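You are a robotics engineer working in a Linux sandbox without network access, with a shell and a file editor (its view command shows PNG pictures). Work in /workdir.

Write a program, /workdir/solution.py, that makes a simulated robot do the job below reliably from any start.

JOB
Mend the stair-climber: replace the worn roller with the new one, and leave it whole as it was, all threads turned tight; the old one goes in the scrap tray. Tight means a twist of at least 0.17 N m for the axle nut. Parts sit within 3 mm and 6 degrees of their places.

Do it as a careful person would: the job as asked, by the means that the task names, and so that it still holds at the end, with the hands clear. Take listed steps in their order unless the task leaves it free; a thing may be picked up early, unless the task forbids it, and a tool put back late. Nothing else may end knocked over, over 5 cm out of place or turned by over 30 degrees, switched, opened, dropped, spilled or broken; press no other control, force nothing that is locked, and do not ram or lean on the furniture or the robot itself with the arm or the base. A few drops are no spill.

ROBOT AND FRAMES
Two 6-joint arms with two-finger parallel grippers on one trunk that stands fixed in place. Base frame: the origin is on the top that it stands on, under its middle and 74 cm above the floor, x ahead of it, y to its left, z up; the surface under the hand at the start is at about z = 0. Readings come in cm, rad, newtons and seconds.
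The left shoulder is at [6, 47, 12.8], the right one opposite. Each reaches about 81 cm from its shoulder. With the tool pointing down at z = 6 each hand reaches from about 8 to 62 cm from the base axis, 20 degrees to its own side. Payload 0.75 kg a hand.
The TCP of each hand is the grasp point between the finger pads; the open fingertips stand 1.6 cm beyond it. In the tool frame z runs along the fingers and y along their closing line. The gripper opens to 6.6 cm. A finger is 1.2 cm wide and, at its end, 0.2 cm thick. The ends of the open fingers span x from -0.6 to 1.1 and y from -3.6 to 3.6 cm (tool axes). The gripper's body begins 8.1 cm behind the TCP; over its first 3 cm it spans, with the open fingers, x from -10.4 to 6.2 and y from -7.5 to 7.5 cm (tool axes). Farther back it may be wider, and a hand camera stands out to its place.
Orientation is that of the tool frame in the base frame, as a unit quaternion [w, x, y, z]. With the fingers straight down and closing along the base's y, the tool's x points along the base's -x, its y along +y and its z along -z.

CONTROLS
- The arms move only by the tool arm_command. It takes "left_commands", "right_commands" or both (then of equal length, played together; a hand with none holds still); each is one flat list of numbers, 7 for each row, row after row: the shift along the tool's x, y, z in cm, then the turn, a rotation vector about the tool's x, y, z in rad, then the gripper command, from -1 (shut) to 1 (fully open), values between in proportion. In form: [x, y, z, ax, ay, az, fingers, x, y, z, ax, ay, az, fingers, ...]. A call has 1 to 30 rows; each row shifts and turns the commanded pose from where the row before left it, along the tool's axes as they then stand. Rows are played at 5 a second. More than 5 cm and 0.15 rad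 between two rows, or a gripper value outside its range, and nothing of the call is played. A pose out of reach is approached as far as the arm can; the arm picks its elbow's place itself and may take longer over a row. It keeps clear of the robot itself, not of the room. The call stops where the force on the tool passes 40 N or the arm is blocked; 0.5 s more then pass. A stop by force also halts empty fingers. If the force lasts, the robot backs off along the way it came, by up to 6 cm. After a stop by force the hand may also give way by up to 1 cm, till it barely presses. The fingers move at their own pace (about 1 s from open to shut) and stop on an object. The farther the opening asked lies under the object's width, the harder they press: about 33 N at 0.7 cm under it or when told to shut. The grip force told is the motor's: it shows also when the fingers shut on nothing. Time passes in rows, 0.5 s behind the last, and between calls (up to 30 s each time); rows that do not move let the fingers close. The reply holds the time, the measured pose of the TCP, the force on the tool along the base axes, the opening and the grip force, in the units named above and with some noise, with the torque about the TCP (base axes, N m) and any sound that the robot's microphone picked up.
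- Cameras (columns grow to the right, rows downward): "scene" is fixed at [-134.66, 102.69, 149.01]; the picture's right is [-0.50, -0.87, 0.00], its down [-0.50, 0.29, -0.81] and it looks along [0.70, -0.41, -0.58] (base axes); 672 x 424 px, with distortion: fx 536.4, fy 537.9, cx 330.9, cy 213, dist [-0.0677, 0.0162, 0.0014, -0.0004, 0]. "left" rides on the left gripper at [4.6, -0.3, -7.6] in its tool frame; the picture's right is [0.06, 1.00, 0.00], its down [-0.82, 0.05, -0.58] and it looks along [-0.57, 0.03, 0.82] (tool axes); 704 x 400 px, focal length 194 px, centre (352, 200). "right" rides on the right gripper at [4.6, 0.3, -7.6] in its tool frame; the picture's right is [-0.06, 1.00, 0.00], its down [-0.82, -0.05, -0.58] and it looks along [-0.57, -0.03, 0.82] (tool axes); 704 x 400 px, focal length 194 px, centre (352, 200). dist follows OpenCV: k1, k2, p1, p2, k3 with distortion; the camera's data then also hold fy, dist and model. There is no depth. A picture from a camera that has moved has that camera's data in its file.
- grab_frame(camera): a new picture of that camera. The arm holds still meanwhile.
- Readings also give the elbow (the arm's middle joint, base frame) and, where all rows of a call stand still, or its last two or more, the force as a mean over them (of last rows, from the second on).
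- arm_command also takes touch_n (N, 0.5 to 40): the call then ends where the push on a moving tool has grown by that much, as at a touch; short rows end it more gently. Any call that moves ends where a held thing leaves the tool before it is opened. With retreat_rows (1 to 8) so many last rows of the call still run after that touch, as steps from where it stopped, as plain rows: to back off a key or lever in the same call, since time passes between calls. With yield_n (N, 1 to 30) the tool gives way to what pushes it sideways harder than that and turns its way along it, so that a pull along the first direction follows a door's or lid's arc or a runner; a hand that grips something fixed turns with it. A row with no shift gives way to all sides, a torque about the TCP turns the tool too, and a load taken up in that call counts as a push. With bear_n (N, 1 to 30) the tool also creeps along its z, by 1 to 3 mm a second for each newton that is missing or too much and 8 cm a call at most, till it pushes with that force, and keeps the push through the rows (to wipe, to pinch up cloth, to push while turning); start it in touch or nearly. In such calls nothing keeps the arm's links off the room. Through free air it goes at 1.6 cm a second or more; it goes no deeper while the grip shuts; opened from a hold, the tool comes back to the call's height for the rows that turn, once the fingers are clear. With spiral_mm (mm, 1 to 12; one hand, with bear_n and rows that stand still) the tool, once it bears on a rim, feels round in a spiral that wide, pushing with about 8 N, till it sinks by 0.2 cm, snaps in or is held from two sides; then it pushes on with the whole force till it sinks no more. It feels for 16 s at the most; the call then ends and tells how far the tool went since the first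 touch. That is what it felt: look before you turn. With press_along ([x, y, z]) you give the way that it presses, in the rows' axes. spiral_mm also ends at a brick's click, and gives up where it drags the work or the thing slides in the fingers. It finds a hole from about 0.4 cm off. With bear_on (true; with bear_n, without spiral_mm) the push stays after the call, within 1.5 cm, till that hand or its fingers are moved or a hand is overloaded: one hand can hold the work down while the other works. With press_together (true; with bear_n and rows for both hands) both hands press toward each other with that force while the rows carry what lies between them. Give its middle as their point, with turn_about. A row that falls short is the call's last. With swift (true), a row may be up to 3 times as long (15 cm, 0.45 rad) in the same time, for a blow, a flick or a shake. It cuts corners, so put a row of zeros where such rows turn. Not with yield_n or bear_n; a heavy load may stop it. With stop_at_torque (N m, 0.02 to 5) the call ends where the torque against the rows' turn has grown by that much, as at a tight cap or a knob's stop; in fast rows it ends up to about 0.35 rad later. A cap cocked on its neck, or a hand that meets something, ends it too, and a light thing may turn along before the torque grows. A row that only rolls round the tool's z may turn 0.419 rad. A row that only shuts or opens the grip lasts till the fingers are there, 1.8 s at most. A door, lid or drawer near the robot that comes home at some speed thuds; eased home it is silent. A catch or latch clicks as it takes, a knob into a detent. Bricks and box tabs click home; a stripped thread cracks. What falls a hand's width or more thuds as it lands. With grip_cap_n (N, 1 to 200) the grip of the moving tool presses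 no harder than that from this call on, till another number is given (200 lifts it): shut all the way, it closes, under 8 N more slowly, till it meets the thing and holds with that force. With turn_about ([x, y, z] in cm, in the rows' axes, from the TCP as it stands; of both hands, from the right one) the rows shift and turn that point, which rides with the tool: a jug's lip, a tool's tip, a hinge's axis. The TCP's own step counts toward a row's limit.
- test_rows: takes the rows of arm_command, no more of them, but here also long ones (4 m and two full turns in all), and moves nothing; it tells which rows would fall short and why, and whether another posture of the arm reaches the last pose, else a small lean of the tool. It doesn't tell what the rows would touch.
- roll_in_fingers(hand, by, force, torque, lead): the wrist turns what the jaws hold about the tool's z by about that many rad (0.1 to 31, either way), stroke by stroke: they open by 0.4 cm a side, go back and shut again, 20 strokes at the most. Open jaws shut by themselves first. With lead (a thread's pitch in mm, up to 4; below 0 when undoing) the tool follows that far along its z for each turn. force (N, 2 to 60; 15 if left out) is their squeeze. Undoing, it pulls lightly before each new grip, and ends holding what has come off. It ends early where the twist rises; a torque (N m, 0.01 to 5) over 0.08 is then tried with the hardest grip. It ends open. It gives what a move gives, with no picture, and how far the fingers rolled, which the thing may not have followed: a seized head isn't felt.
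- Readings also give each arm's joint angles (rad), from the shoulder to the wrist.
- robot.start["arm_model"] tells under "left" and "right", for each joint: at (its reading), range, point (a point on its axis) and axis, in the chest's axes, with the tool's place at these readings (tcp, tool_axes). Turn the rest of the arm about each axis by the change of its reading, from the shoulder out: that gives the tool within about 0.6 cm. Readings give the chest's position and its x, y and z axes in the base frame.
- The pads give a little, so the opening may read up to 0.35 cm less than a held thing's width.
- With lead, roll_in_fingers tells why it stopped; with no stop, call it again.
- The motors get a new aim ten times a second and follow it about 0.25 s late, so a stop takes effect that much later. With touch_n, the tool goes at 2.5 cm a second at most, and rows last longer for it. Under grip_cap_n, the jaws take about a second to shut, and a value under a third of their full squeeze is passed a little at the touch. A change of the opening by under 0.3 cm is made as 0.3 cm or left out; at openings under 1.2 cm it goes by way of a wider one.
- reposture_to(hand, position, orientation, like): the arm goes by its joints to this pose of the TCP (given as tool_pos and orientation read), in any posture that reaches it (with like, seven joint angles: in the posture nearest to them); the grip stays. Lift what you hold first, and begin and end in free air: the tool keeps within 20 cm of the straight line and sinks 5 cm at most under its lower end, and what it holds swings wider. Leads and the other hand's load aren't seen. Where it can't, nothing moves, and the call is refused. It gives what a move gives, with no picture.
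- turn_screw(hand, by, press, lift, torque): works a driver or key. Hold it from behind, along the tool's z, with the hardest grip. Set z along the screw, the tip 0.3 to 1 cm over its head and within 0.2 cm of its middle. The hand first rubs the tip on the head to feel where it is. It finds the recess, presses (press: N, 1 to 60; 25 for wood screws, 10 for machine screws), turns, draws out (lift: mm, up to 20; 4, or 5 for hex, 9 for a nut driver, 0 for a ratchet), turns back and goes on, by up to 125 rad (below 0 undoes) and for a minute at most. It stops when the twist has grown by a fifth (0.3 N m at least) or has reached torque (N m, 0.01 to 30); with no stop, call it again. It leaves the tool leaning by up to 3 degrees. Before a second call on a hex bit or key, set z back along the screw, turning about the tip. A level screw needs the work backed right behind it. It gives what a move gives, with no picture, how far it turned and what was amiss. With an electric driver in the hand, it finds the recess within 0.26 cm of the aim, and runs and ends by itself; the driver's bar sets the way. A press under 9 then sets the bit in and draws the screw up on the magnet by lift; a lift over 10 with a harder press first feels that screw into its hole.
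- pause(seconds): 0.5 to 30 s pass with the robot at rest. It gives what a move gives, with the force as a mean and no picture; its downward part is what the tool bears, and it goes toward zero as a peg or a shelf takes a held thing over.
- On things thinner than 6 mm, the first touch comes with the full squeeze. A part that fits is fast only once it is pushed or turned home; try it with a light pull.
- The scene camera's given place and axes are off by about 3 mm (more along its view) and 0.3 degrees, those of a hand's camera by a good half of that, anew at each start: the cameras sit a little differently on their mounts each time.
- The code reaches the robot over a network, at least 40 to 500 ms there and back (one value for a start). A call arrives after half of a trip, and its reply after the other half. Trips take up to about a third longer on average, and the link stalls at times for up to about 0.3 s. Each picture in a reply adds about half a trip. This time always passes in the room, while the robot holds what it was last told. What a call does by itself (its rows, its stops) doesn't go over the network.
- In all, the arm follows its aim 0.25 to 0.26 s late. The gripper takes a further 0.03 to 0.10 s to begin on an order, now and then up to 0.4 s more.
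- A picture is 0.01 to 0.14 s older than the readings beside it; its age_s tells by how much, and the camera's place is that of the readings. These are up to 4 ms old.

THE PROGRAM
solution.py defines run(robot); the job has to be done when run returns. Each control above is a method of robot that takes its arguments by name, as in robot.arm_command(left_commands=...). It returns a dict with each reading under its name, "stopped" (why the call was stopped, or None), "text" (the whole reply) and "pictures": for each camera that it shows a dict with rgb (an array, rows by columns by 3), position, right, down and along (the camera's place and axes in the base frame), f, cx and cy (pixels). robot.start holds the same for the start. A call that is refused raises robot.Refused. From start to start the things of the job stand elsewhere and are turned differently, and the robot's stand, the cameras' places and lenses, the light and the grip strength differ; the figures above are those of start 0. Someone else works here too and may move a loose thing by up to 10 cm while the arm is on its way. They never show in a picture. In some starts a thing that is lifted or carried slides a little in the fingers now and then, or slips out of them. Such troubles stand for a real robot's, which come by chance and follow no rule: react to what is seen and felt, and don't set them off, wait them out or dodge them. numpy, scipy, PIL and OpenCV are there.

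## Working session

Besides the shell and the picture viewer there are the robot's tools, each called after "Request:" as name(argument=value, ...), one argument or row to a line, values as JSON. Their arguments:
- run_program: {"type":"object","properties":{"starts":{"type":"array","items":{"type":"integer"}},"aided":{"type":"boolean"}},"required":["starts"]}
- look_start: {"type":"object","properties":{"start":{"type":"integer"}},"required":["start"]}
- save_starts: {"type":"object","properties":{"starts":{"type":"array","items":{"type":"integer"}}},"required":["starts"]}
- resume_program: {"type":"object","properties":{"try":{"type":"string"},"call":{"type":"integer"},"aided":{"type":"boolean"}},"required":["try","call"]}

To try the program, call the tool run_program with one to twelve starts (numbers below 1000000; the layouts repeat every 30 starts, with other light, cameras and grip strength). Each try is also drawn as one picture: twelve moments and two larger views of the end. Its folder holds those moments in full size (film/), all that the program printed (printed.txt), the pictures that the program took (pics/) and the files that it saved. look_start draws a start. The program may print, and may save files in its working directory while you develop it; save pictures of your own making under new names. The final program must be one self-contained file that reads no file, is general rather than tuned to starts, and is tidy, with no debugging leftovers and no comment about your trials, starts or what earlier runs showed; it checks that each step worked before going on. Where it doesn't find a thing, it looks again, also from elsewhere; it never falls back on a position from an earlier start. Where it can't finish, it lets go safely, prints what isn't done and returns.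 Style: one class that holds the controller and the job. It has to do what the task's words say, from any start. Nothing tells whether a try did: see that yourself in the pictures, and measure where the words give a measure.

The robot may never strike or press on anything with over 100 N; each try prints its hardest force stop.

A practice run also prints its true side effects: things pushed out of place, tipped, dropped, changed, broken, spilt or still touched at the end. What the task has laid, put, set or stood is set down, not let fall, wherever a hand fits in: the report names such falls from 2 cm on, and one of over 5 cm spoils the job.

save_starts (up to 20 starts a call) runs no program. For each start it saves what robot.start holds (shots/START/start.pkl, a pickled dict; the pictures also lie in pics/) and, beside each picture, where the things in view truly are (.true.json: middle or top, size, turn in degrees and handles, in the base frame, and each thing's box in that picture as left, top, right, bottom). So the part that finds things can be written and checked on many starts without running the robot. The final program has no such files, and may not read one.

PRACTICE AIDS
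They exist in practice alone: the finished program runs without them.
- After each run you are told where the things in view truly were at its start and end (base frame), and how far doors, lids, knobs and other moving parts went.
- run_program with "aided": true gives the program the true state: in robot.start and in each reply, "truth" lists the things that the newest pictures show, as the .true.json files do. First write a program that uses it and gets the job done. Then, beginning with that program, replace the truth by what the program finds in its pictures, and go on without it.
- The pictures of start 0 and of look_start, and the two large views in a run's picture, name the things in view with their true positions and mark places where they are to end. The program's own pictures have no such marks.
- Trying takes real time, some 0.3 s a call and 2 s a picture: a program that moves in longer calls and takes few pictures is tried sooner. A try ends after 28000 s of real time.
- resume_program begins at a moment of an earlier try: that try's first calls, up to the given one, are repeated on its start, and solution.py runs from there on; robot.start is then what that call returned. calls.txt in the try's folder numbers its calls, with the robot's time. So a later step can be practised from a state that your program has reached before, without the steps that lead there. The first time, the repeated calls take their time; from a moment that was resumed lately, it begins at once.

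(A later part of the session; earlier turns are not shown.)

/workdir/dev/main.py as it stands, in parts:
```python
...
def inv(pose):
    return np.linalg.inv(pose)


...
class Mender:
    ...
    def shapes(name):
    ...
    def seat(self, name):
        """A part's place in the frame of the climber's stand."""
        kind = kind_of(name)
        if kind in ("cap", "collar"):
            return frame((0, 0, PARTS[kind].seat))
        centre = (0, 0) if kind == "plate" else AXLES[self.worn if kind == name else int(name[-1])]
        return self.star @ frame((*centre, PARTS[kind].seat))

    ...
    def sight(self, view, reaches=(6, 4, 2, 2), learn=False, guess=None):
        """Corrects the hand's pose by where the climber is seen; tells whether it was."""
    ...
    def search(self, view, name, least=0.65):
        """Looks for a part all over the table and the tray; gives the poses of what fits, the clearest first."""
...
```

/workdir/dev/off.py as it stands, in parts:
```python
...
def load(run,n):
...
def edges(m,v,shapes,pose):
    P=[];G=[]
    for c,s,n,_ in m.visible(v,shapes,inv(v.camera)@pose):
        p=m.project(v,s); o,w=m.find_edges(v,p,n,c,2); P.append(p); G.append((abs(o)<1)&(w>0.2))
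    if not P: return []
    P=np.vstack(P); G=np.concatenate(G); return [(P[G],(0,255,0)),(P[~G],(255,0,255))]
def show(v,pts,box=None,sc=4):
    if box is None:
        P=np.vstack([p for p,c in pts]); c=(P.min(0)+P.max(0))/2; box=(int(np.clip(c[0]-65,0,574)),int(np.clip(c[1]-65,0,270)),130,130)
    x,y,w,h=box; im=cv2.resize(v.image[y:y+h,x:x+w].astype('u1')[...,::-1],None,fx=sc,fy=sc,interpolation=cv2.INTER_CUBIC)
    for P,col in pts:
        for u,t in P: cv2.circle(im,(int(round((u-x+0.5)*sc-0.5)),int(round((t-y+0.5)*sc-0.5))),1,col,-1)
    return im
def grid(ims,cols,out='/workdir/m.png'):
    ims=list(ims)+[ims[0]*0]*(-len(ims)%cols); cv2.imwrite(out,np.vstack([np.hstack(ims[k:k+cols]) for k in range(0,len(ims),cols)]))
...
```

```bash
cd /workdir; awk -F'[][]' '$2>=599 && $2<=668' runs/030_start74/raw.txt | cut -c1-220
```

```text
[599] 904.7 move<rise<travel tip [  5.15 -28.09  13.34] ax [-0.2  0.3] j6 0.01 lag [ -4  -5 -16  -5  10   1] F [-0.1, 1.9, -7.3] Tz 0.0 w 2.31
[601] 915.4 move<travel<line_up tip [-2.26  4.34  9.22] ax [ 0.5 -0.7] j6 -2.85 lag [-2 11  5  7 -2 -6] F [2.0, 3.6, 4.7] Tz -0.01 w 2.31 PART [ 3.3 -1.  14.9] [-0.4  0.7]
[602]    fit look_in_hand 0.83 49 d [0.2 0.2 0.2] [0.1 0.  0.1]
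[602]    fit sight 0.77 268 d [-0.5  1.6 -0.1] [-0.3  0.7 -1.8]
[603] 916.9 glide<line_up<screw_on tip [-2.75  4.18  8.51] ax [ 0.3 -0.8] j6 -2.83 lag [-8 11 -7 13 -1  0] F [-0.8, -7.4, 0.5] Tz 0.04 w 2.31 PART [-2.2 -2.9  8. ] [-0.2  0.6]
[604] 917.8 snap<snap<look tip [-2.72  4.22  8.5 ] ax [ 0.4 -0.7] j6 -2.82 lag [-8 11 -6 13  0 -2] F [-1.4, -4.6, -0.4] Tz 0.02 w 2.31 PART [-1.9 -2.5  7.9] [-0.3  0.6]
[605]    fit look_in_hand 0.81 48 d [-0.  0.  0.] [ 0.  -0.1 -0. ]
[605]    fit sight 0.77 278 d [ 0.5 -0.5  0. ] [-0.4 -0.1  0.6]
[606] 919.2 settle<line_up<screw_on tip [-2.6   4.44  8.43] ax [0.4 0. ] j6 -2.82 lag [ -8   7  -4  10  -3 -10] F [-1.4, -2.8, 1.9] Tz 0.02 w 2.33 PART [-1.  -0.5  7.2] [-0.5 -0.2]
[607] 920.3 settle<line_up<screw_on tip [-2.61  4.45  8.38] ax [ 0.5 -0. ] j6 -2.82 lag [ -8   6  -4   7  -4 -10] F [-2.4, -10.0, -0.7] Tz -0.01 w 2.33 PART [-1.  -0.4  6.8] [-0.5 -0.2]
[608] 921.4 settle<line_up<screw_on tip [-2.59  4.46  8.37] ax [ 0.5 -0. ] j6 -2.82 lag [-8  6 -3  5 -7 -9] F [-2.3, -9.7, -0.7] Tz -0.03 w 2.33 PART [-0.8 -0.4  6.7] [-0.5 -0.1]
[609] 922.5 settle<line_up<screw_on tip [-2.59  4.47  8.37] ax [0.5 0. ] j6 -2.82 lag [-8  6 -3  2 -7 -9] F [-2.0, -3.6, 1.2] Tz -0.04 w 2.33 PART [-0.8 -0.2  6.6] [-0.5 -0.2]
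[610] 923.6 settle<line_up<screw_on tip [-2.58  4.49  8.34] ax [0.5 0.1] j6 -2.82 lag [-7  5 -4  0 -6 -9] F [-2.0, -4.0, 0.6] Tz -0.04 w 2.33 PART [-0.7 -0.   6.4] [-0.5 -0.2]
[611] 924.6 settle<line_up<screw_on tip [-2.57  4.5   8.34] ax [0.5 0.1] j6 -2.82 lag [-7  5 -4 -1 -6 -9] F [-1.5, -5.1, 1.0] Tz -0.03 w 2.33 PART [-0.6  0.1  6.3] [-0.5 -0.2]
[612]    fit look_in_hand 0.88 52 d [-0.2 -0.6  0.1] [ 0.3 -0.1 -0. ]
[612]    fit sight 0.81 286 d [-0.1 -0.1 -0.1] [ 1.1 -0.3  0.7]
[613] 926.2 settle<line_up<screw_on tip [-2.47  4.71  8.26] ax [ 0.4 -1.1] j6 -2.81 lag [ -9   4  -3   1   0 -13] F [-2.7, -7.4, -2.1] Tz -0.06 w 2.33 PART [-0.5  0.9  5.6] [-0.6  0.6]
[614] 927.2 settle<line_up<screw_on tip [-2.5   4.73  8.24] ax [ 0.5 -1.1] j6 -2.81 lag [-11   4  -3  -1   3 -12] F [-1.3, -1.5, 1.9] Tz -0.07 w 2.33 PART [-0.9  1.1  5.4] [-0.6  0.6]
[615] 928.3 settle<line_up<screw_on tip [-2.49  4.72  8.23] ax [ 0.6 -1.2] j6 -2.81 lag [-11   4  -3  -1   6 -13] F [-3.6, -8.3, -3.3] Tz 0.01 w 2.33 PART [-0.7  0.9  5.3] [-0.8  0.7]
[616] 929.4 settle<line_up<screw_on tip [-2.49  4.71  8.23] ax [ 0.6 -1.2] j6 -2.81 lag [-12   3  -2  -3   7 -13] F [-2.4, 0.0, -0.7] Tz -0.01 w 2.33 PART [-0.7  0.8  5.3] [-0.8  0.7]
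[617] 930.5 settle<line_up<screw_on tip [-2.49  4.71  8.23] ax [ 0.6 -1.2] j6 -2.81 lag [-12   3  -2  -5   8 -13] F [-2.8, -1.5, 0.2] Tz -0.04 w 2.33 PART [-0.7  0.9  5.3] [-0.8  0.7]
[618] 931.5 settle<line_up<screw_on tip [-2.49  4.71  8.23] ax [ 0.7 -1.2] j6 -2.81 lag [-12   3  -2  -6   9 -13] F [-3.2, -1.9, -0.6] Tz 0.02 w 2.33 PART [-0.7  0.8  5.3] [-0.8  0.8]
[619] 932.6 settle<line_up<screw_on tip [-2.49  4.7   8.22] ax [ 0.7 -1.3] j6 -2.82 lag [-12   3  -2  -7  11 -11] F [-2.6, 4.9, 2.9] Tz -0.1 w 2.33 PART [-0.7  0.8  5.2] [-0.9  0.8]
[620]    fit look_in_hand 0.90 55 d [-0.1  0.  -0.1] [ 0.3 -0.2 -0.1]
[620]    fit sight 0.82 289 d [ 0.1 -0.2 -0.3] [ 0.1 -0.2  0.5]
[621] 934.0 settle<line_up<screw_on tip [-2.44  4.67  8.29] ax [ 0.4 -1.6] j6 -2.82 lag [-12   4  -2 -10  10  -9] F [-4.0, -7.9, -3.6] Tz 0.01 w 2.33 PART [-0.6  0.1  5.8] [-0.8  0.8]
[622] 935.1 settle<line_up<screw_on tip [-2.44  4.64  8.3 ] ax [ 0.5 -1.7] j6 -2.82 lag [-13   3  -1 -10   7  -8] F [-3.3, -6.5, -3.8] Tz -0.02 w 2.33 PART [-0.6 -0.2  5.8] [-0.8  0.9]
[623] 936.2 settle<line_up<screw_on tip [-2.44  4.65  8.29] ax [ 0.7 -1.7] j6 -2.82 lag [-15   3  -1  -8   7  -7] F [-3.9, -0.4, -0.9] Tz -0.06 w 2.33 PART [-0.6 -0.1  5.8] [-1.  1.]
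[624] 937.3 settle<line_up<screw_on tip [-2.45  4.66  8.29] ax [ 0.7 -1.7] j6 -2.82 lag [-15   3  -1 -10   8  -8] F [-3.0, 5.6, 2.4] Tz -0.07 w 2.33 PART [-0.7  0.   5.8] [-1.1  0.9]
[625] 938.4 settle<line_up<screw_on tip [-2.45  4.65  8.29] ax [ 0.8 -1.7] j6 -2.82 lag [-15   3  -1 -11   8  -8] F [-3.0, 5.9, 3.0] Tz -0.04 w 2.33 PART [-0.7 -0.1  5.8] [-1.1  1. ]
[626] 939.5 settle<line_up<screw_on tip [-2.45  4.65  8.29] ax [ 0.8 -1.7] j6 -2.82 lag [-15   3  -1 -13   8  -8] F [-3.9, 4.1, 2.6] Tz -0.07 w 2.33 PART [-0.7 -0.1  5.8] [-1.1  1. ]
[627] 940.6 settle<line_up<screw_on tip [-2.45  4.65  8.29] ax [ 0.8 -1.7] j6 -2.82 lag [-15   3  -1 -14   8  -8] F [-4.4, 1.9, 1.2] Tz -0.06 w 2.33 PART [-0.7 -0.1  5.8] [-1.1  1. ]
[628] 942.0 heave<touch_down<screw_on tip [-2.47  4.66  8.27] ax [ 1.  -1.8] j6 -2.82 lag [-18  22   0  -9   7  -7] F [-6.3, -5.5, 4.7] Tz -0.04 w 2.33 PART [-0.8  0.   5.5] [-1.4  1. ]
[629] 943.5 heave<touch_down<screw_on tip [-2.45  4.71  8.25] ax [ 1. -2.] j6 -2.82 lag [-18  22   7  -9   1  -7] F [-5.2, -3.4, 8.3] Tz -0.04 w 2.33 PART [-0.7  0.4  5.3] [-1.3  1.2]
[630] 947.1 roll<screw_on<put_on tip [-2.52  4.73  8.1 ] ax [ 0.9 -2.1] j6 2.85 lag [-19  19   6 -10   3   2] F [-4.8, -0.1, 7.8] Tz 0.02 w 2.33 PART [-1.3  0.6  3.8] [-0.8  1.3]
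[631] 948.0 snap<snap<look tip [-2.52  4.73  8.09] ax [ 0.9 -2.1] j6 2.85 lag [-19  19   6 -10   3   1] F [-5.4, -4.4, 6.1] Tz 0.06 w 2.33 PART [-1.3  0.7  3.8] [-0.8  1.3]
[632]    fit look_in_hand 0.66 39 d [-0.3  0.1  0.9] [ 0.1  0.  -0.2]
[632]    fit look_in_hand 0.74 43 d [-0.5  1.   2.2] [1.2 2.3 0.1]
[632]    fit sight 0.91 179 d [ 0.2 -0.1  0.4] [-0.2 -0.1  0.4]
[633] 951.8 roll<screw_on<put_on tip [-2.44  4.71  8.09] ax [ 1.1 -2.1] j6 -2.83 lag [-19  17  10  -6  -2 -20] F [-5.1, 2.1, 10.6] Tz -0.02 w 2.33 PART [-0.1  1.9  6. ] [-0.1 -0.9]
[634] 953.9 move<rise<recover tip [-1.64  4.49 12.56] ax [ 1.6 -3.7] j6 -2.84 lag [ -8 -35  -6   8   0  -1] F [0.3, -0.8, -6.5] Tz 0.02 w 2.33 PART [ 7.9 -0.1 50.7] [-0.7  0.6]
[635] 955.0 move<rise<travel tip [-1.65  4.42 13.53] ax [ 1.5 -3.6] j6 -2.84 lag [ -8 -31 -11   8   5  -2] F [-0.4, -1.0, -6.7] Tz 0.05 w 2.33 PART [ 7.9 -0.9 60.4] [-0.7  0.6]
[636] 957.1 move<travel<line_up tip [-2.5   4.55  9.29] ax [ 1.  -3.2] j6 -2.82 lag [ -6  11   7  12  -4 -10] F [1.2, 3.9, 5.1] Tz -0.02 w 2.33 PART [-0.6  0.2 17.9] [-0.1  0.2]
[637]    fit look_in_hand 0.88 52 d [-0.1 -0.4 -0.4] [-0.2  0.  -0. ]
[637]    fit sight 0.84 297 d [0.2 0.5 0.2] [0.8 0.6 0.3]
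[638] 958.6 glide<line_up<screw_on tip [-2.63  4.6   8.06] ax [ 0.8 -3.5] j6 -2.84 lag [ -9  -4  11  12  -3 -11] F [0.8, 11.7, 7.5] Tz -0.02 w 2.33 PART [-1.5  0.6  5.3] [0.1 0.7]
[639] 959.5 snap<snap<look tip [-2.64  4.6   8.07] ax [ 0.8 -3.5] j6 -2.84 lag [ -9  -4  11  12  -3 -11] F [0.3, 9.3, 6.0] Tz 0.02 w 2.33 PART [-1.6  0.5  5.3] [0.1 0.6]
[640]    fit look_in_hand 0.97 56 d [-0.1  0.  -0.3] [ 0.1 -0.3  0. ]
[640]    fit sight 0.84 305 d [-0.2 -0.1 -0.4] [ 0.2 -0.  -0.1]
[641] 961.0 settle<line_up<screw_on tip [-2.61  4.64  8.09] ax [ 0.8 -3.7] j6 -2.84 lag [-9 -3 10  3  6 -9] F [0.3, 14.0, 6.9] Tz -0.03 w 2.33 PART [-1.   1.3  5.3] [-0.2  0.8]
[642] 962.1 settle<line_up<screw_on tip [-2.62  4.62  8.09] ax [ 0.8 -3.7] j6 -2.84 lag [-9 -3  9 -1 10 -8] F [0.0, 15.0, 4.4] Tz -0.01 w 2.33 PART [-1.1  1.   5.3] [-0.2  0.8]
[643] 963.1 settle<line_up<screw_on tip [-2.67  4.64  8.09] ax [ 1.1 -3.7] j6 -2.84 lag [-12  -3   9   0  13  -8] F [0.2, 14.7, 6.3] Tz -0.04 w 2.33 PART [-1.6  1.2  5.3] [-0.5  0.8]
[644] 964.2 settle<line_up<screw_on tip [-2.68  4.63  8.09] ax [ 1.1 -3.7] j6 -2.84 lag [-13  -3   9  -5  15  -8] F [-1.6, 14.7, 4.9] Tz 0.0 w 2.33 PART [-1.6  1.2  5.3] [-0.4  0.8]
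[645] 965.3 settle<line_up<screw_on tip [-2.81  4.54  8.09] ax [ 1. -4.] j6 -2.85 lag [-15  -3   8 -10  13  -3] F [-4.1, 0.4, -4.6] Tz -0.02 w 2.33 PART [-3.   0.2  5.3] [-0.3  1.1]
[646] 966.4 settle<line_up<screw_on tip [-2.78  4.5   8.11] ax [ 1.5 -4.2] j6 -2.84 lag [-18  -3   9  -7  10  -9] F [-3.3, 8.2, 0.7] Tz -0.05 w 2.33 PART [-2.7 -0.2  5.5] [-0.8  1.3]
[647] 967.5 settle<line_up<screw_on tip [-2.78  4.49  8.11] ax [ 1.5 -4.3] j6 -2.84 lag [-18  -3   9 -10   7 -10] F [-3.9, 6.2, -0.6] Tz -0.06 w 2.33 PART [-2.6 -0.3  5.5] [-0.9  1.4]
[648]    fit look_in_hand 0.95 56 d [ 0.1 -0.  -0. ] [ 0.1 -0.3  0.1]
[648]    fit sight 0.84 308 d [ 0.  0. -0.] [0.2 0.1 0.2]
[649] 969.0 settle<line_up<screw_on tip [-2.78  4.52  8.1 ] ax [ 1.9 -4.5] j6 -2.84 lag [-20  -3   9  -9  14  -9] F [-4.6, 6.9, -1.1] Tz 0.0 w 2.33 PART [-0.9  0.8  5.3] [-1.4  1.5]
[650] 970.1 settle<line_up<screw_on tip [-2.79  4.52  8.11] ax [ 1.9 -4.5] j6 -2.84 lag [-21  -3   9 -13  16  -9] F [-3.5, 8.1, -1.4] Tz -0.01 w 2.33 PART [-1.   0.8  5.4] [-1.4  1.5]
[651] 971.1 settle<line_up<screw_on tip [-2.79  4.52  8.11] ax [ 2.  -4.5] j6 -2.84 lag [-22  -3   9 -14  18  -9] F [-4.5, 14.4, 1.2] Tz -0.04 w 2.33 PART [-1.   0.7  5.4] [-1.6  1.6]
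[652] 972.2 settle<line_up<screw_on tip [-2.79  4.52  8.1 ] ax [ 2.2 -4.5] j6 -2.84 lag [-23  -3   9 -15  19 -10] F [-5.1, 13.5, 1.6] Tz -0.05 w 2.33 PART [-1.   0.7  5.4] [-1.7  1.6]
[653] 973.3 settle<line_up<screw_on tip [-2.79  4.52  8.1 ] ax [ 2.2 -4.5] j6 -2.84 lag [-23  -3   9 -18  21 -10] F [-4.4, 14.6, 0.7] Tz -0.06 w 2.33 PART [-1.   0.7  5.4] [-1.7  1.6]
[654] 974.4 settle<line_up<screw_on tip [-2.79  4.51  8.1 ] ax [ 2.2 -4.5] j6 -2.84 lag [-23  -3   9 -20  22  -8] F [-4.8, 18.4, 1.2] Tz -0.03 w 2.33 PART [-1.   0.7  5.4] [-1.7  1.6]
[655] 975.4 settle<line_up<screw_on tip [-2.81  4.51  8.12] ax [ 2.7 -4.6] j6 -2.84 lag [-27  -3   9 -13  22  -8] F [-4.9, 8.2, -4.5] Tz 0.02 w 2.33 PART [-1.2  0.6  5.5] [-2.2  1.7]
[656]    fit look_in_hand 0.75 44 d [ 0.  -0.1 -0.2] [ 0.1 -0.   0. ]
[656]    fit look_in_hand 0.78 46 d [ 0.   0.  -0.3] [ 1.  -0.2 -0.6]
[656]    fit sight 0.84 305 d [-0.1  0.5 -0. ] [ 0.4  0.1 -0.2]
[657] 976.9 settle<line_up<screw_on tip [-2.81  4.51  8.1 ] ax [ 2.7 -5. ] j6 -2.84 lag [-27  -3  10 -18  23  -8] F [-6.1, 8.6, -4.0] Tz -0.04 w 2.33 PART [-0.7  0.8  5.2] [-2.2  2. ]
[658] 978.0 settle<line_up<screw_on tip [-2.81  4.52  8.13] ax [ 2.7 -5. ] j6 -2.85 lag [-27  -3  11 -22  24  -6] F [-5.4, 15.5, -0.4] Tz -0.03 w 2.33 PART [-0.7  0.8  5.5] [-2.2  2. ]
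[659] 979.1 settle<line_up<screw_on tip [-2.81  4.52  8.14] ax [ 3. -5.] j6 -2.84 lag [-30  -3  11 -19  26  -9] F [-5.2, 12.0, -3.2] Tz 0.01 w 2.33 PART [-0.7  0.8  5.5] [-2.6  2.1]
[660] 980.2 settle<line_up<screw_on tip [-2.81  4.51  8.14] ax [ 3. -5.] j6 -2.84 lag [-30  -3  11 -21  28  -9] F [-6.9, 21.8, 0.4] Tz -0.06 w 2.33 PART [-0.7  0.7  5.5] [-2.6  2.1]
[661] 981.3 settle<line_up<screw_on tip [-2.82  4.5   8.14] ax [ 3. -5.] j6 -2.84 lag [-30  -2  10 -24  30  -9] F [-5.7, 21.5, 1.1] Tz -0.06 w 2.33 PART [-0.8  0.6  5.6] [-2.6  2. ]
[662] 982.5 settle<line_up<screw_on tip [-2.83  4.5   8.15] ax [ 3.2 -5.1] j6 -2.84 lag [-31  -3  11 -24  30  -9] F [-8.0, 10.6, -5.0] Tz -0.03 w 2.33 PART [-0.9  0.6  5.7] [-2.7  2.1]
[663] 983.6 settle<line_up<screw_on tip [-2.84  4.5   8.17] ax [ 3.2 -5.1] j6 -2.84 lag [-31  -3  11 -25  30  -9] F [-6.0, 15.1, -2.9] Tz 0.03 w 2.33 PART [-1.   0.6  5.8] [-2.7  2.1]
[664] 985.0 heave<touch_down<screw_on tip [-2.85  4.49  8.13] ax [ 3.4 -5.2] j6 -2.84 lag [-33  20  11 -21  30  -9] F [-7.7, 16.4, 2.1] Tz -0.05 w 2.33 PART [-1.1  0.5  5.5] [-2.9  2.2]
[665] 986.5 heave<touch_down<screw_on tip [-2.86  4.48  8.12] ax [ 3.4 -5.2] j6 -2.84 lag [-34  24  11 -21  30  -6] F [-8.5, 18.0, 7.9] Tz -0.04 w 2.33 PART [-1.2  0.5  5.4] [-2.9  2.3]
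[666] 990.0 roll<screw_on<put_on tip [-2.92  4.48  7.95] ax [ 3.4 -5.6] j6 2.84 lag [-35  17  16 -21  24  10] F [-7.3, 12.0, 5.4] Tz 0.03 w 2.33 PART [-2.1  0.3  3.7] [-1.2  3.4]
[667] 990.9 snap<snap<look tip [-2.93  4.48  7.95] ax [ 3.3 -5.6] j6 2.85 lag [-34  17  16 -23  24   1] F [-7.9, 13.2, 5.2] Tz 0.1 w 2.33 PART [-2.2  0.4  3.7] [-1.1  3.3]
[668]    fit look_in_hand 0.67 39 d [-0.2  0.3  0.7] [0.  0.1 0.2]
[668]    fit look_in_hand 0.70 40 d [-0.5  1.2  1.6] [2.  0.6 0.4]
[668]    fit sight 0.89 198 d [-0.8  0.4  0.6] [-0.1 -0.3 -0.1]
```

```bash
cd /workdir; awk -F'[][]' '$2>=834' runs/030_start76/raw.txt | cut -c1-200; cat dev/off.py; cat dev/t24.py
```

```text
[834] 1344.8 press<slide_on<put_on tip [0.08 0.2  9.56] ax [-0.2 -0.2] j6 0.05 lag [-7 36  4  6 12  4] F [-0.7, 0.6, 25.4] Tz -0.04 w 2.67 PART [0.4 0.5 0.2] [0.4 0.1]
[835] 1346.0 relax<press<slide_on tip [0.07 0.2  9.56] ax [-0.2 -0.2] j6 0.05 lag [-6 -9 -9  9 10 -3] F [-0.5, -1.6, 0.7] Tz -0.05 w 2.67 PART [0.2 0.5 0.2] [0.4 0.1]
[836] 1347.0 relax<let_go<slide_on tip [0.07 0.2  9.56] ax [-0.2 -0.2] j6 0.05 lag [-6 -9 -9 10 10 -3] F [-0.7, -0.5, 1.1] Tz -0.01 w 2.67 PART [0.2 0.5 0.2] [0.4 0.1]
[837] 1348.4 jaws<let_go<slide_on tip [0.07 0.2  9.56] ax [-0.2 -0.2] j6 0.05 lag [-5 -9 -9 10 11 -3] F [0.7, -0.9, -0.2] Tz -0.01 w 3.96 PART [0.3 0.5 0.1] [0.4 0.1]
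[838] 1350.2 move<rise<put_on tip [ 0.02  0.28 12.95] ax [-0.5 -0.7] j6 0.05 lag [ -6 -35 -10   7   9   0] F [-0.4, 0.6, -6.1] Tz -0.01 w 3.96
[839] 1351.2 snap<snap<look tip [ 0.03  0.29 13.01] ax [-0.4 -0.7] j6 0.05 lag [ -6 -33 -10   7   9  -1] F [0.3, 2.4, -5.4] Tz 0.0 w 3.96
[840]    fit sight 0.78 378 d [-0.2  0.2 -0.1] [-0.1  0.1 -0. ]
[840]    fit is_seated 0.92 55 d [-1.  -2.   3.9] [-0.5  0.6 -0.1]
[841] 1353.4 jaws<on_pin<put_on tip [ 0.07  0.28 13.08] ax [-0.1 -0.6] j6 0.05 lag [ -6 -33  -8  10   8  -2] F [0.5, 0.9, -5.5] Tz 0.02 w 6.57
[842] 1355.0 move<travel<on_pin tip [-0.03  0.13 14.43] ax [-0.2 -0.4] j6 0.05 lag [ -7 -31 -15   9  13  -5] F [-0.4, 2.3, -5.8] Tz 0.01 w 6.57
[843]    fit sight 0.73 349 d [-0.4 -0.7 -1. ] [-0.3 -0.4 -0.2]
[843]    fit <genexpr> 0.77 41 d [ 0.5 -0.4  1.8] [2.  0.7 0.1]
[843]    fit <genexpr> 0.83 44 d [ 0.6 -0.7 -1.2] [ 2.6 -0.7  0. ]
[843]    fit <genexpr> 0.87 47 d [ 0.4 -1.1 -3.9] [ 3.7 -1.  -0. ]
[844] 1359.0 move<travel<withdraw tip [  2.   -12.62  24.26] ax [-0.4 -0.2] j6 1.13 lag [ -4 -16 -17   5  12  13] F [0.8, 2.4, -5.6] Tz 0.02 w 6.57
import sys,pickle,glob,numpy as np,cv2
sys.path.insert(0,'/workdir/dev')
from main import *
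np.set_printoptions(suppress=True,linewidth=200,precision=2)
def state(run,tag):
    m=Mender.__new__(Mender); vars(m).update(pickle.load(open(f'/workdir/runs/{run}/state_{tag}.pkl','rb'))[1]); return m
def load(run,n):
    d=pickle.load(open(f'/workdir/runs/{run}/v/{n:04d}.pkl','rb')); v=Data(**d['view'])
    v.image=cv2.imread(f'/workdir/runs/{run}/v/{n:04d}.png')[...,::-1].astype('f4').copy()
    m=Mender.__new__(Mender)
    if 'state' in d:
        vars(m).update(d['state']); m.sightings=[]
        if m.bare is not None:
            b=np.unpackbits(m.bare)>0; w=TABLE.shape[1]; b=b[:len(b)//w*w].reshape(-1,w); m.bare=np.vstack([np.zeros((TABLE.shape[0]-len(b),w),bool),b])
    else: m.mount=d['mount']; m.site=d['site']; m.mounted=d['mounted']; m.worn=d['worn']; m.star=np.eye(4); m.held=None; m.loose={}
    m.mask_fingers(v); return m,v,d
def edges(m,v,shapes,pose):
    P=[];G=[]
    for c,s,n,_ in m.visible(v,shapes,inv(v.camera)@pose):
        p=m.project(v,s); o,w=m.find_edges(v,p,n,c,2); P.append(p); G.append((abs(o)<1)&(w>0.2))
    if not P: return []
    P=np.vstack(P); G=np.concatenate(G); return [(P[G],(0,255,0)),(P[~G],(255,0,255))]
def show(v,pts,box=None,sc=4):
    if box is None:
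        P=np.vstack([p for p,c in pts]); c=(P.min(0)+P.max(0))/2; box=(int(np.clip(c[0]-65,0,574)),int(np.clip(c[1]-65,0,270)),130,130)
    x,y,w,h=box; im=cv2.resize(v.image[y:y+h,x:x+w].astype('u1')[...,::-1],None,fx=sc,fy=sc,interpolation=cv2.INTER_CUBIC)
    for P,col in pts:
        for u,t in P: cv2.circle(im,(int(round((u-x+0.5)*sc-0.5)),int(round((t-y+0.5)*sc-0.5))),1,col,-1)
    return im
def grid(ims,cols,out='/workdir/m.png'):
    ims=list(ims)+[ims[0]*0]*(-len(ims)%cols); cv2.imwrite(out,np.vstack([np.hstack(ims[k:k+cols]) for k in range(0,len(ims),cols)]))
def topview(m,marks=(),sc=3):
    im=np.where(m.bare[...,None],np.array([120,170,200]),np.array([60,60,60])).astype('u1')[::-1,::-1]; im=cv2.resize(im,None,fx=sc,fy=sc,interpolation=0)
    def px(p): return int((41.75-p[1])*2*sc),int((51.75-p[0])*2*sc)
    for p in m.obstacles(None): cv2.circle(im,px(p),1,(0,0,255) if p[2]>12 else (255,100,0),-1)
    for p,r,yaw in marks:
        cv2.circle(im,px(p),int(r*2*sc),(0,160,0),2)
        if yaw is not None: cv2.line(im,px(p),px(np.array(p[:2])+4*np.array([np.cos(yaw),np.sin(yaw)])),(0,0,0),1)
    return im
from off import *
run=sys.argv[1]; ims=[]
for n in sys.argv[2:]:
    im=cv2.imread(f'/workdir/runs/{run}/v/{int(n):04d}.png'); cv2.putText(im,n,(5,20),0,0.7,(255,0,255),2); ims.append(im)
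grid(ims,2)
```

```bash
cd /workdir/dev; cat > t41.py <<'E'
from off import *
ims=[]
for run,n,name in (('030_start74',620,'nut1'),('030_start74',632,'nut1'),('030_start74',668,'nut1')):
    m,v,d=load(run,n); p=v.camera@inv(m.mount)@m.held.pose
    ims.append(show(v,edges(m,v,m.shapes(name),p)))
for n in (827,840,843):
    m,v,d=load('030_start76',n)
    if m.held: p=v.camera@inv(m.mount)@m.held.pose
    else: m.sight(v); p=m.site@m.seat('cap')
    ims.append(show(v,edges(m,v,m.shapes('cap'),p)))
grid(ims,3)
E
python t41.py; cat seatstat.py
```

```text
import sys,re,glob,collections,numpy as np
D=collections.defaultdict(list); T=collections.defaultdict(list)
for d in sorted(glob.glob(f'runs/{sys.argv[1]}_*')):
    names={}
    for l in open(d+'/log.txt'):
        m=re.match(r'\[(\d+)\] is_seated \(_,(\w+)\)',l)
        if m: names[m[1]]=m[2].rstrip('012')
    last=None
    for l in open(d+'/raw.txt'):
        if 'touch_down<slide_on' in l and 'PART' in l: last=float(re.search(r'PART \[(.*?)\]',l)[1].split()[2])
        m=re.match(r'\[(\d+)\] +fit is_seated (\S+) (\d+) d \[(.*?)\] \[(.*?)\]',l)
        if m and m[1] in names:
            v=[float(x) for x in m[4].split()]; D[names[m[1]]].append((float(m[2]),np.hypot(*v[:2]),v[2]))
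            if last is not None: T[names[m[1]]].append(last); last=None
for k,v in D.items():
    v=np.array(v); print(k,len(v),'share',v[:,0].min(),v[:,0].mean().round(2),'xy max',v[:,1].max().round(1),'z',v[:,2].min(),v[:,2].mean().round(1),v[:,2].max(),'felt',T[k][:12])
```

View /workdir/m.png

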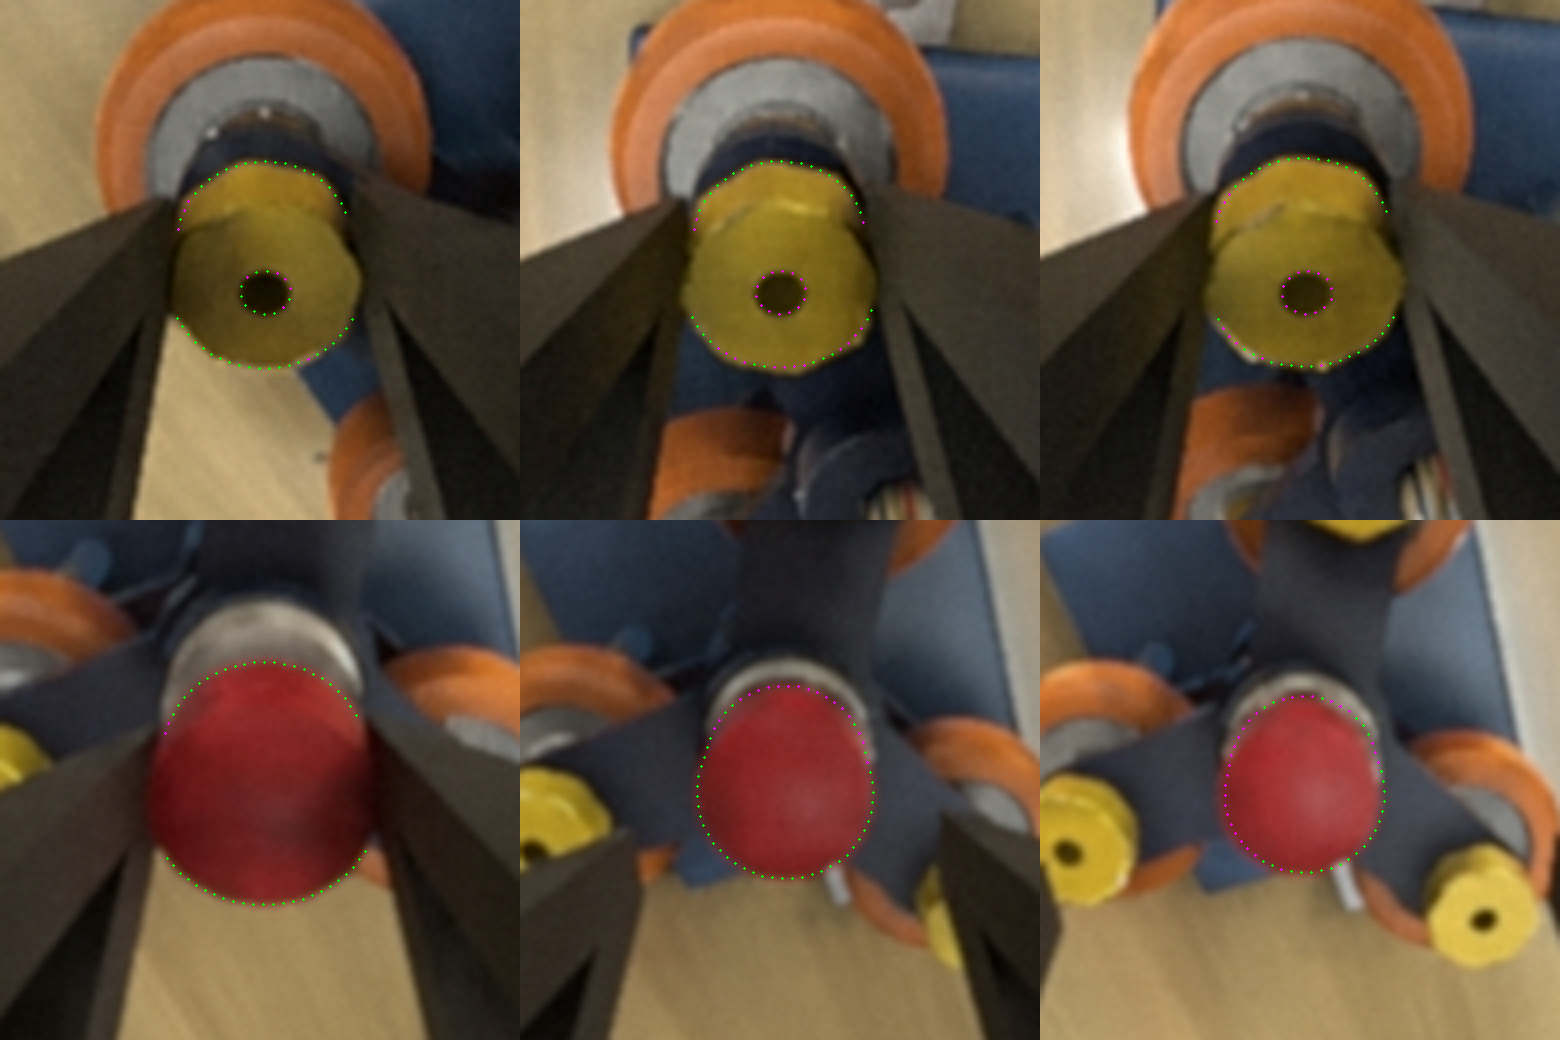

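```bash
cd /workdir; cat > dev/t42.py <<'E'
import sys,re,glob,collections,numpy as np
np.set_printoptions(suppress=True,linewidth=200,precision=2)
D=collections.defaultdict(list)
for d in sorted(glob.glob('runs/02[3567]_*')+glob.glob('runs/03*_*')):
    names={}
    for l in open(d+'/log.txt'):
        m=re.match(r'\[(\d+)\] is_seated \(\w,(\w+)\) -> (\w+)',l)
        if m: names[m[1]]=(m[2].rstrip('012'),m[3])
    for l in open(d+'/raw.txt'):
        m=re.match(r'\[(\d+)\] +fit is_seated (\S+) (\d+) d \[(.*?)\] \[(.*?)\]',l)
        if m and m[1] in names:
            v=[float(x) for x in m[4].split()]; a=[float(x) for x in m[5].split()]
            D[names[m[1]][0]].append((float(m[2]),np.linalg.norm(v),v[2],np.hypot(*a[:2]),d[5:],m[1],names[m[1]][1]))
for k,v in D.items():
    a=np.array([x[:4] for x in v]); print(k,len(v),'share',np.sort(a[:,0])[:4],'dist',np.sort(a[:,1])[-6:],'z',np.percentile(a[:,2],[0,10,50,90,100]),'tilt',np.sort(a[:,3])[-3:],[x[4:6] for x in v if x[6]=='False'])
E
python dev/t42.py; grep -h "  X " runs/02[356]_*/log.txt runs/030_*/log.txt | grep -E "put_on|take_off|survey|gauge|square" | sed -E 's/^\[[0-9]+\] +X //' | sed -E 's/nut[012]/nut/g' | sort | uniq -c | sort -rn | head -50 | cut -c1-170
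```

```text
roller 43 share [0.74 0.78 0.8  0.8 ] dist [1.27 1.32 1.63 1.75 1.75 1.78] z [0.1 0.2 0.5 1.  1.5] tilt [2.69 2.77 2.8 ] []
spacer 42 share [0.51 0.66 0.66 0.72] dist [1.64 1.67 1.83 2.27 2.36 3.51] z [-3.5  -1.47 -0.5   0.89  1.5 ] tilt [1.21 1.24 1.44] []
plate 42 share [0.6  0.63 0.65 0.67] dist [1.   1.11 1.22 1.23 1.29 1.32] z [-0.7 -0.4  0.2  0.5  1. ] tilt [1.1  1.13 1.24] []
nut 123 share [0.7  0.72 0.75 0.76] dist [2.89 3.11 3.14 3.2  3.22 3.56] z [-0.6   0.2   1.3   2.18  3.3 ] tilt [0.81 0.91 1.02] []
collar 41 share [0.79 0.83 0.86 0.87] dist [1.45 1.48 1.56 1.58 1.77 1.85] z [-0.6 -0.4  0.2  1.2  1.8] tilt [1.17 1.2  1.22] []
cap 41 share [0.75 0.77 0.77 0.8 ] dist [2.94 2.95 3.1  3.49 3.65 4.5 ] z [-0.7 -0.2  0.6  2.8  3.9] tilt [0.78 1.1  1.17] [('030_start76', '840')]
     10 take_off (nut,True) RuntimeError('the nut is not to be seen')
      5 survey (True) RuntimeError('the roller is not to be seen')
      5 put_on (spacer,True) RuntimeError('the arm fell short')
      5 put_on (roller,True) RuntimeError('a pose is out of reach')
      4 take_off (worn,True) RuntimeError('the worn is not to be seen')
      4 take_off (worn,False) RuntimeError('the worn roller is not seen in the tray')
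      3 put_on (roller,False) RuntimeError('the roller is not where it was seen')
      3 put_on (nut,True) RuntimeError('the fingers missed the nut')
      2 take_off (nut,True) RuntimeError('the hand does not get down')
      2 put_on (spacer,False) RuntimeError('the spacer is not where it was seen')
      2 put_on (plate,False) RuntimeError('the plate is not where it was seen')
      2 put_on (nut,False) RuntimeError('the nut is not where it was seen')
      2 put_on (nut,False) RuntimeError('the nut did not catch')
      1 take_off (worn,True) RuntimeError('the worn roller is not seen in the tray')
      1 take_off (worn,False) RuntimeError('stopped in row 8 (right hand): the held thing left the tool; the commanded pose is now the measured one')
      1 take_off (worn,False) RuntimeError('stopped in row 11 (right hand): the held thing left the tool; the commanded pose is now the measured one')
      1 take_off (nut,True) RuntimeError('the fingers missed the nut')
      1 take_off (nut,False) RuntimeError('the fingers missed the nut')
      1 take_off (nut,False) RuntimeError('the fingers did not get around the nut')
      1 take_off (nut,False) RuntimeError('the climber does not look as it should')
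      1 take_off (nut,False) RuntimeError('stopped in row 2 (right hand): the held thing left the tool; the commanded pose is now the measured one')
      1 take_off (nut,False) RuntimeError('forced drop')
      1 take_off (collar,True) RuntimeError('the collar is not to be seen')
      1 take_off (collar,True) RuntimeError('stopped in row 3 (right hand): the held thing left the tool; the commanded pose is now the measured one')
      1 take_off (collar,False) RuntimeError('the climber does not look as it should')
      1 take_off (collar,False) RuntimeError('forced drop')
      1 survey (False) RuntimeError('the roller is not to be seen')
      1 put_on (roller,False) RuntimeError('stopped in row 6 (right hand): the held thing left the tool; the commanded pose is now the measured one')
      1 put_on (nut,True) RuntimeError('stopped in row 9 (right hand): the held thing left the tool; the commanded pose is now the measured one')
      1 put_on (nut,True) RuntimeError('stopped in row 11 (right hand): the held thing left the tool; the commanded pose is now the measured one')
      1 put_on (nut,False) RuntimeError('stopped in row 1 (right hand): the held thing left the tool; the commanded pose is now the measured one')
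      1 put_on (collar,False) RuntimeError('the collar is not where it was seen')
      1 put_on (cap,False) RuntimeError('the cap is not where it was seen')
      1 put_on (cap,False) RuntimeError('the cap is not in its place')
```

```bash
cd /workdir; cat > dev/t43.py <<'E'
import sys,re,glob,collections,numpy as np
np.set_printoptions(suppress=True,linewidth=200,precision=2)
A=[];S=[]
for d in sorted(glob.glob('runs/02[3567]_*')+glob.glob('runs/03*_*')):
    L=open(d+'/raw.txt').read().split('\n'); n=0
    for l in L:
        if 'relax<let_go<screw_on' in l and 'PART' in l:
            v=[float(x) for x in re.search(r'PART \[(.*?)\]',l)[1].split()]; A.append((np.hypot(*v[:2]),v[2]))
        if 'settle<line_up' in l: n+=1
        if 'move<travel<line_up' in l:
            if n: S.append(n)
            n=0
A=np.array(A); print(len(A),np.sort(A[:,0])[-12:],np.percentile(A[:,1],[0,5,50,95,100])); print(np.bincount(S))
E
python dev/t43.py; for s in 70 68; do grep STATE runs/030_start$s/log.txt | awk '{printf "%s %s  ", $1, $3}'; echo; done; grep STATE runs/030_start72/log.txt | awk '{printf "%s %s  ", $1, $3}'
```

```text
111 [1.35 1.39 1.4  1.44 1.5  1.52 1.53 1.61 1.72 1.75 1.82 1.84] [2.8  3.05 4.3  5.7  7.5 ]
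[ 0 22 28 21 23 12 11  6  1  6  1  1  2  0  1  2  0  0  2  2  1  1]
[19] survey  [69] take_offcap  [96] take_offcollar  [156] take_offnut0  [220] take_offnut1  [282] take_offnut2  [310] take_offplate  [337] take_offspacer  [368] take_offworn  [430] put_onroller  [469] put_onspacer  [508] put_onplate  [580] put_onnut0  [761] put_onnut1  [833] put_onnut2  [898] put_oncollar  [931] put_oncap  
[19] survey  [64] take_offcap  [91] take_offcollar  [170] take_offnut0  [233] take_offnut1  [292] take_offnut2  [319] take_offplate  [347] take_offspacer  [381] take_offworn  [422] put_onroller  [483] put_onspacer  [521] put_onplate  [617] put_onnut0  [707] put_onnut1  [784] put_onnut2  [839] put_oncollar  [886] put_oncap  
[19] survey  [64] take_offcap  [91] take_offcollar  [152] take_offnut0  [211] take_offnut1  [270] take_offnut2  [298] take_offplate  [324] take_offspacer  [354] take_offworn  [395] put_onroller  [442] put_onspacer  [476] put_onplate  [546] put_onnut0  [624] put_onnut1  [699] put_onnut2  [755] put_oncollar  [795] put_oncap  
```

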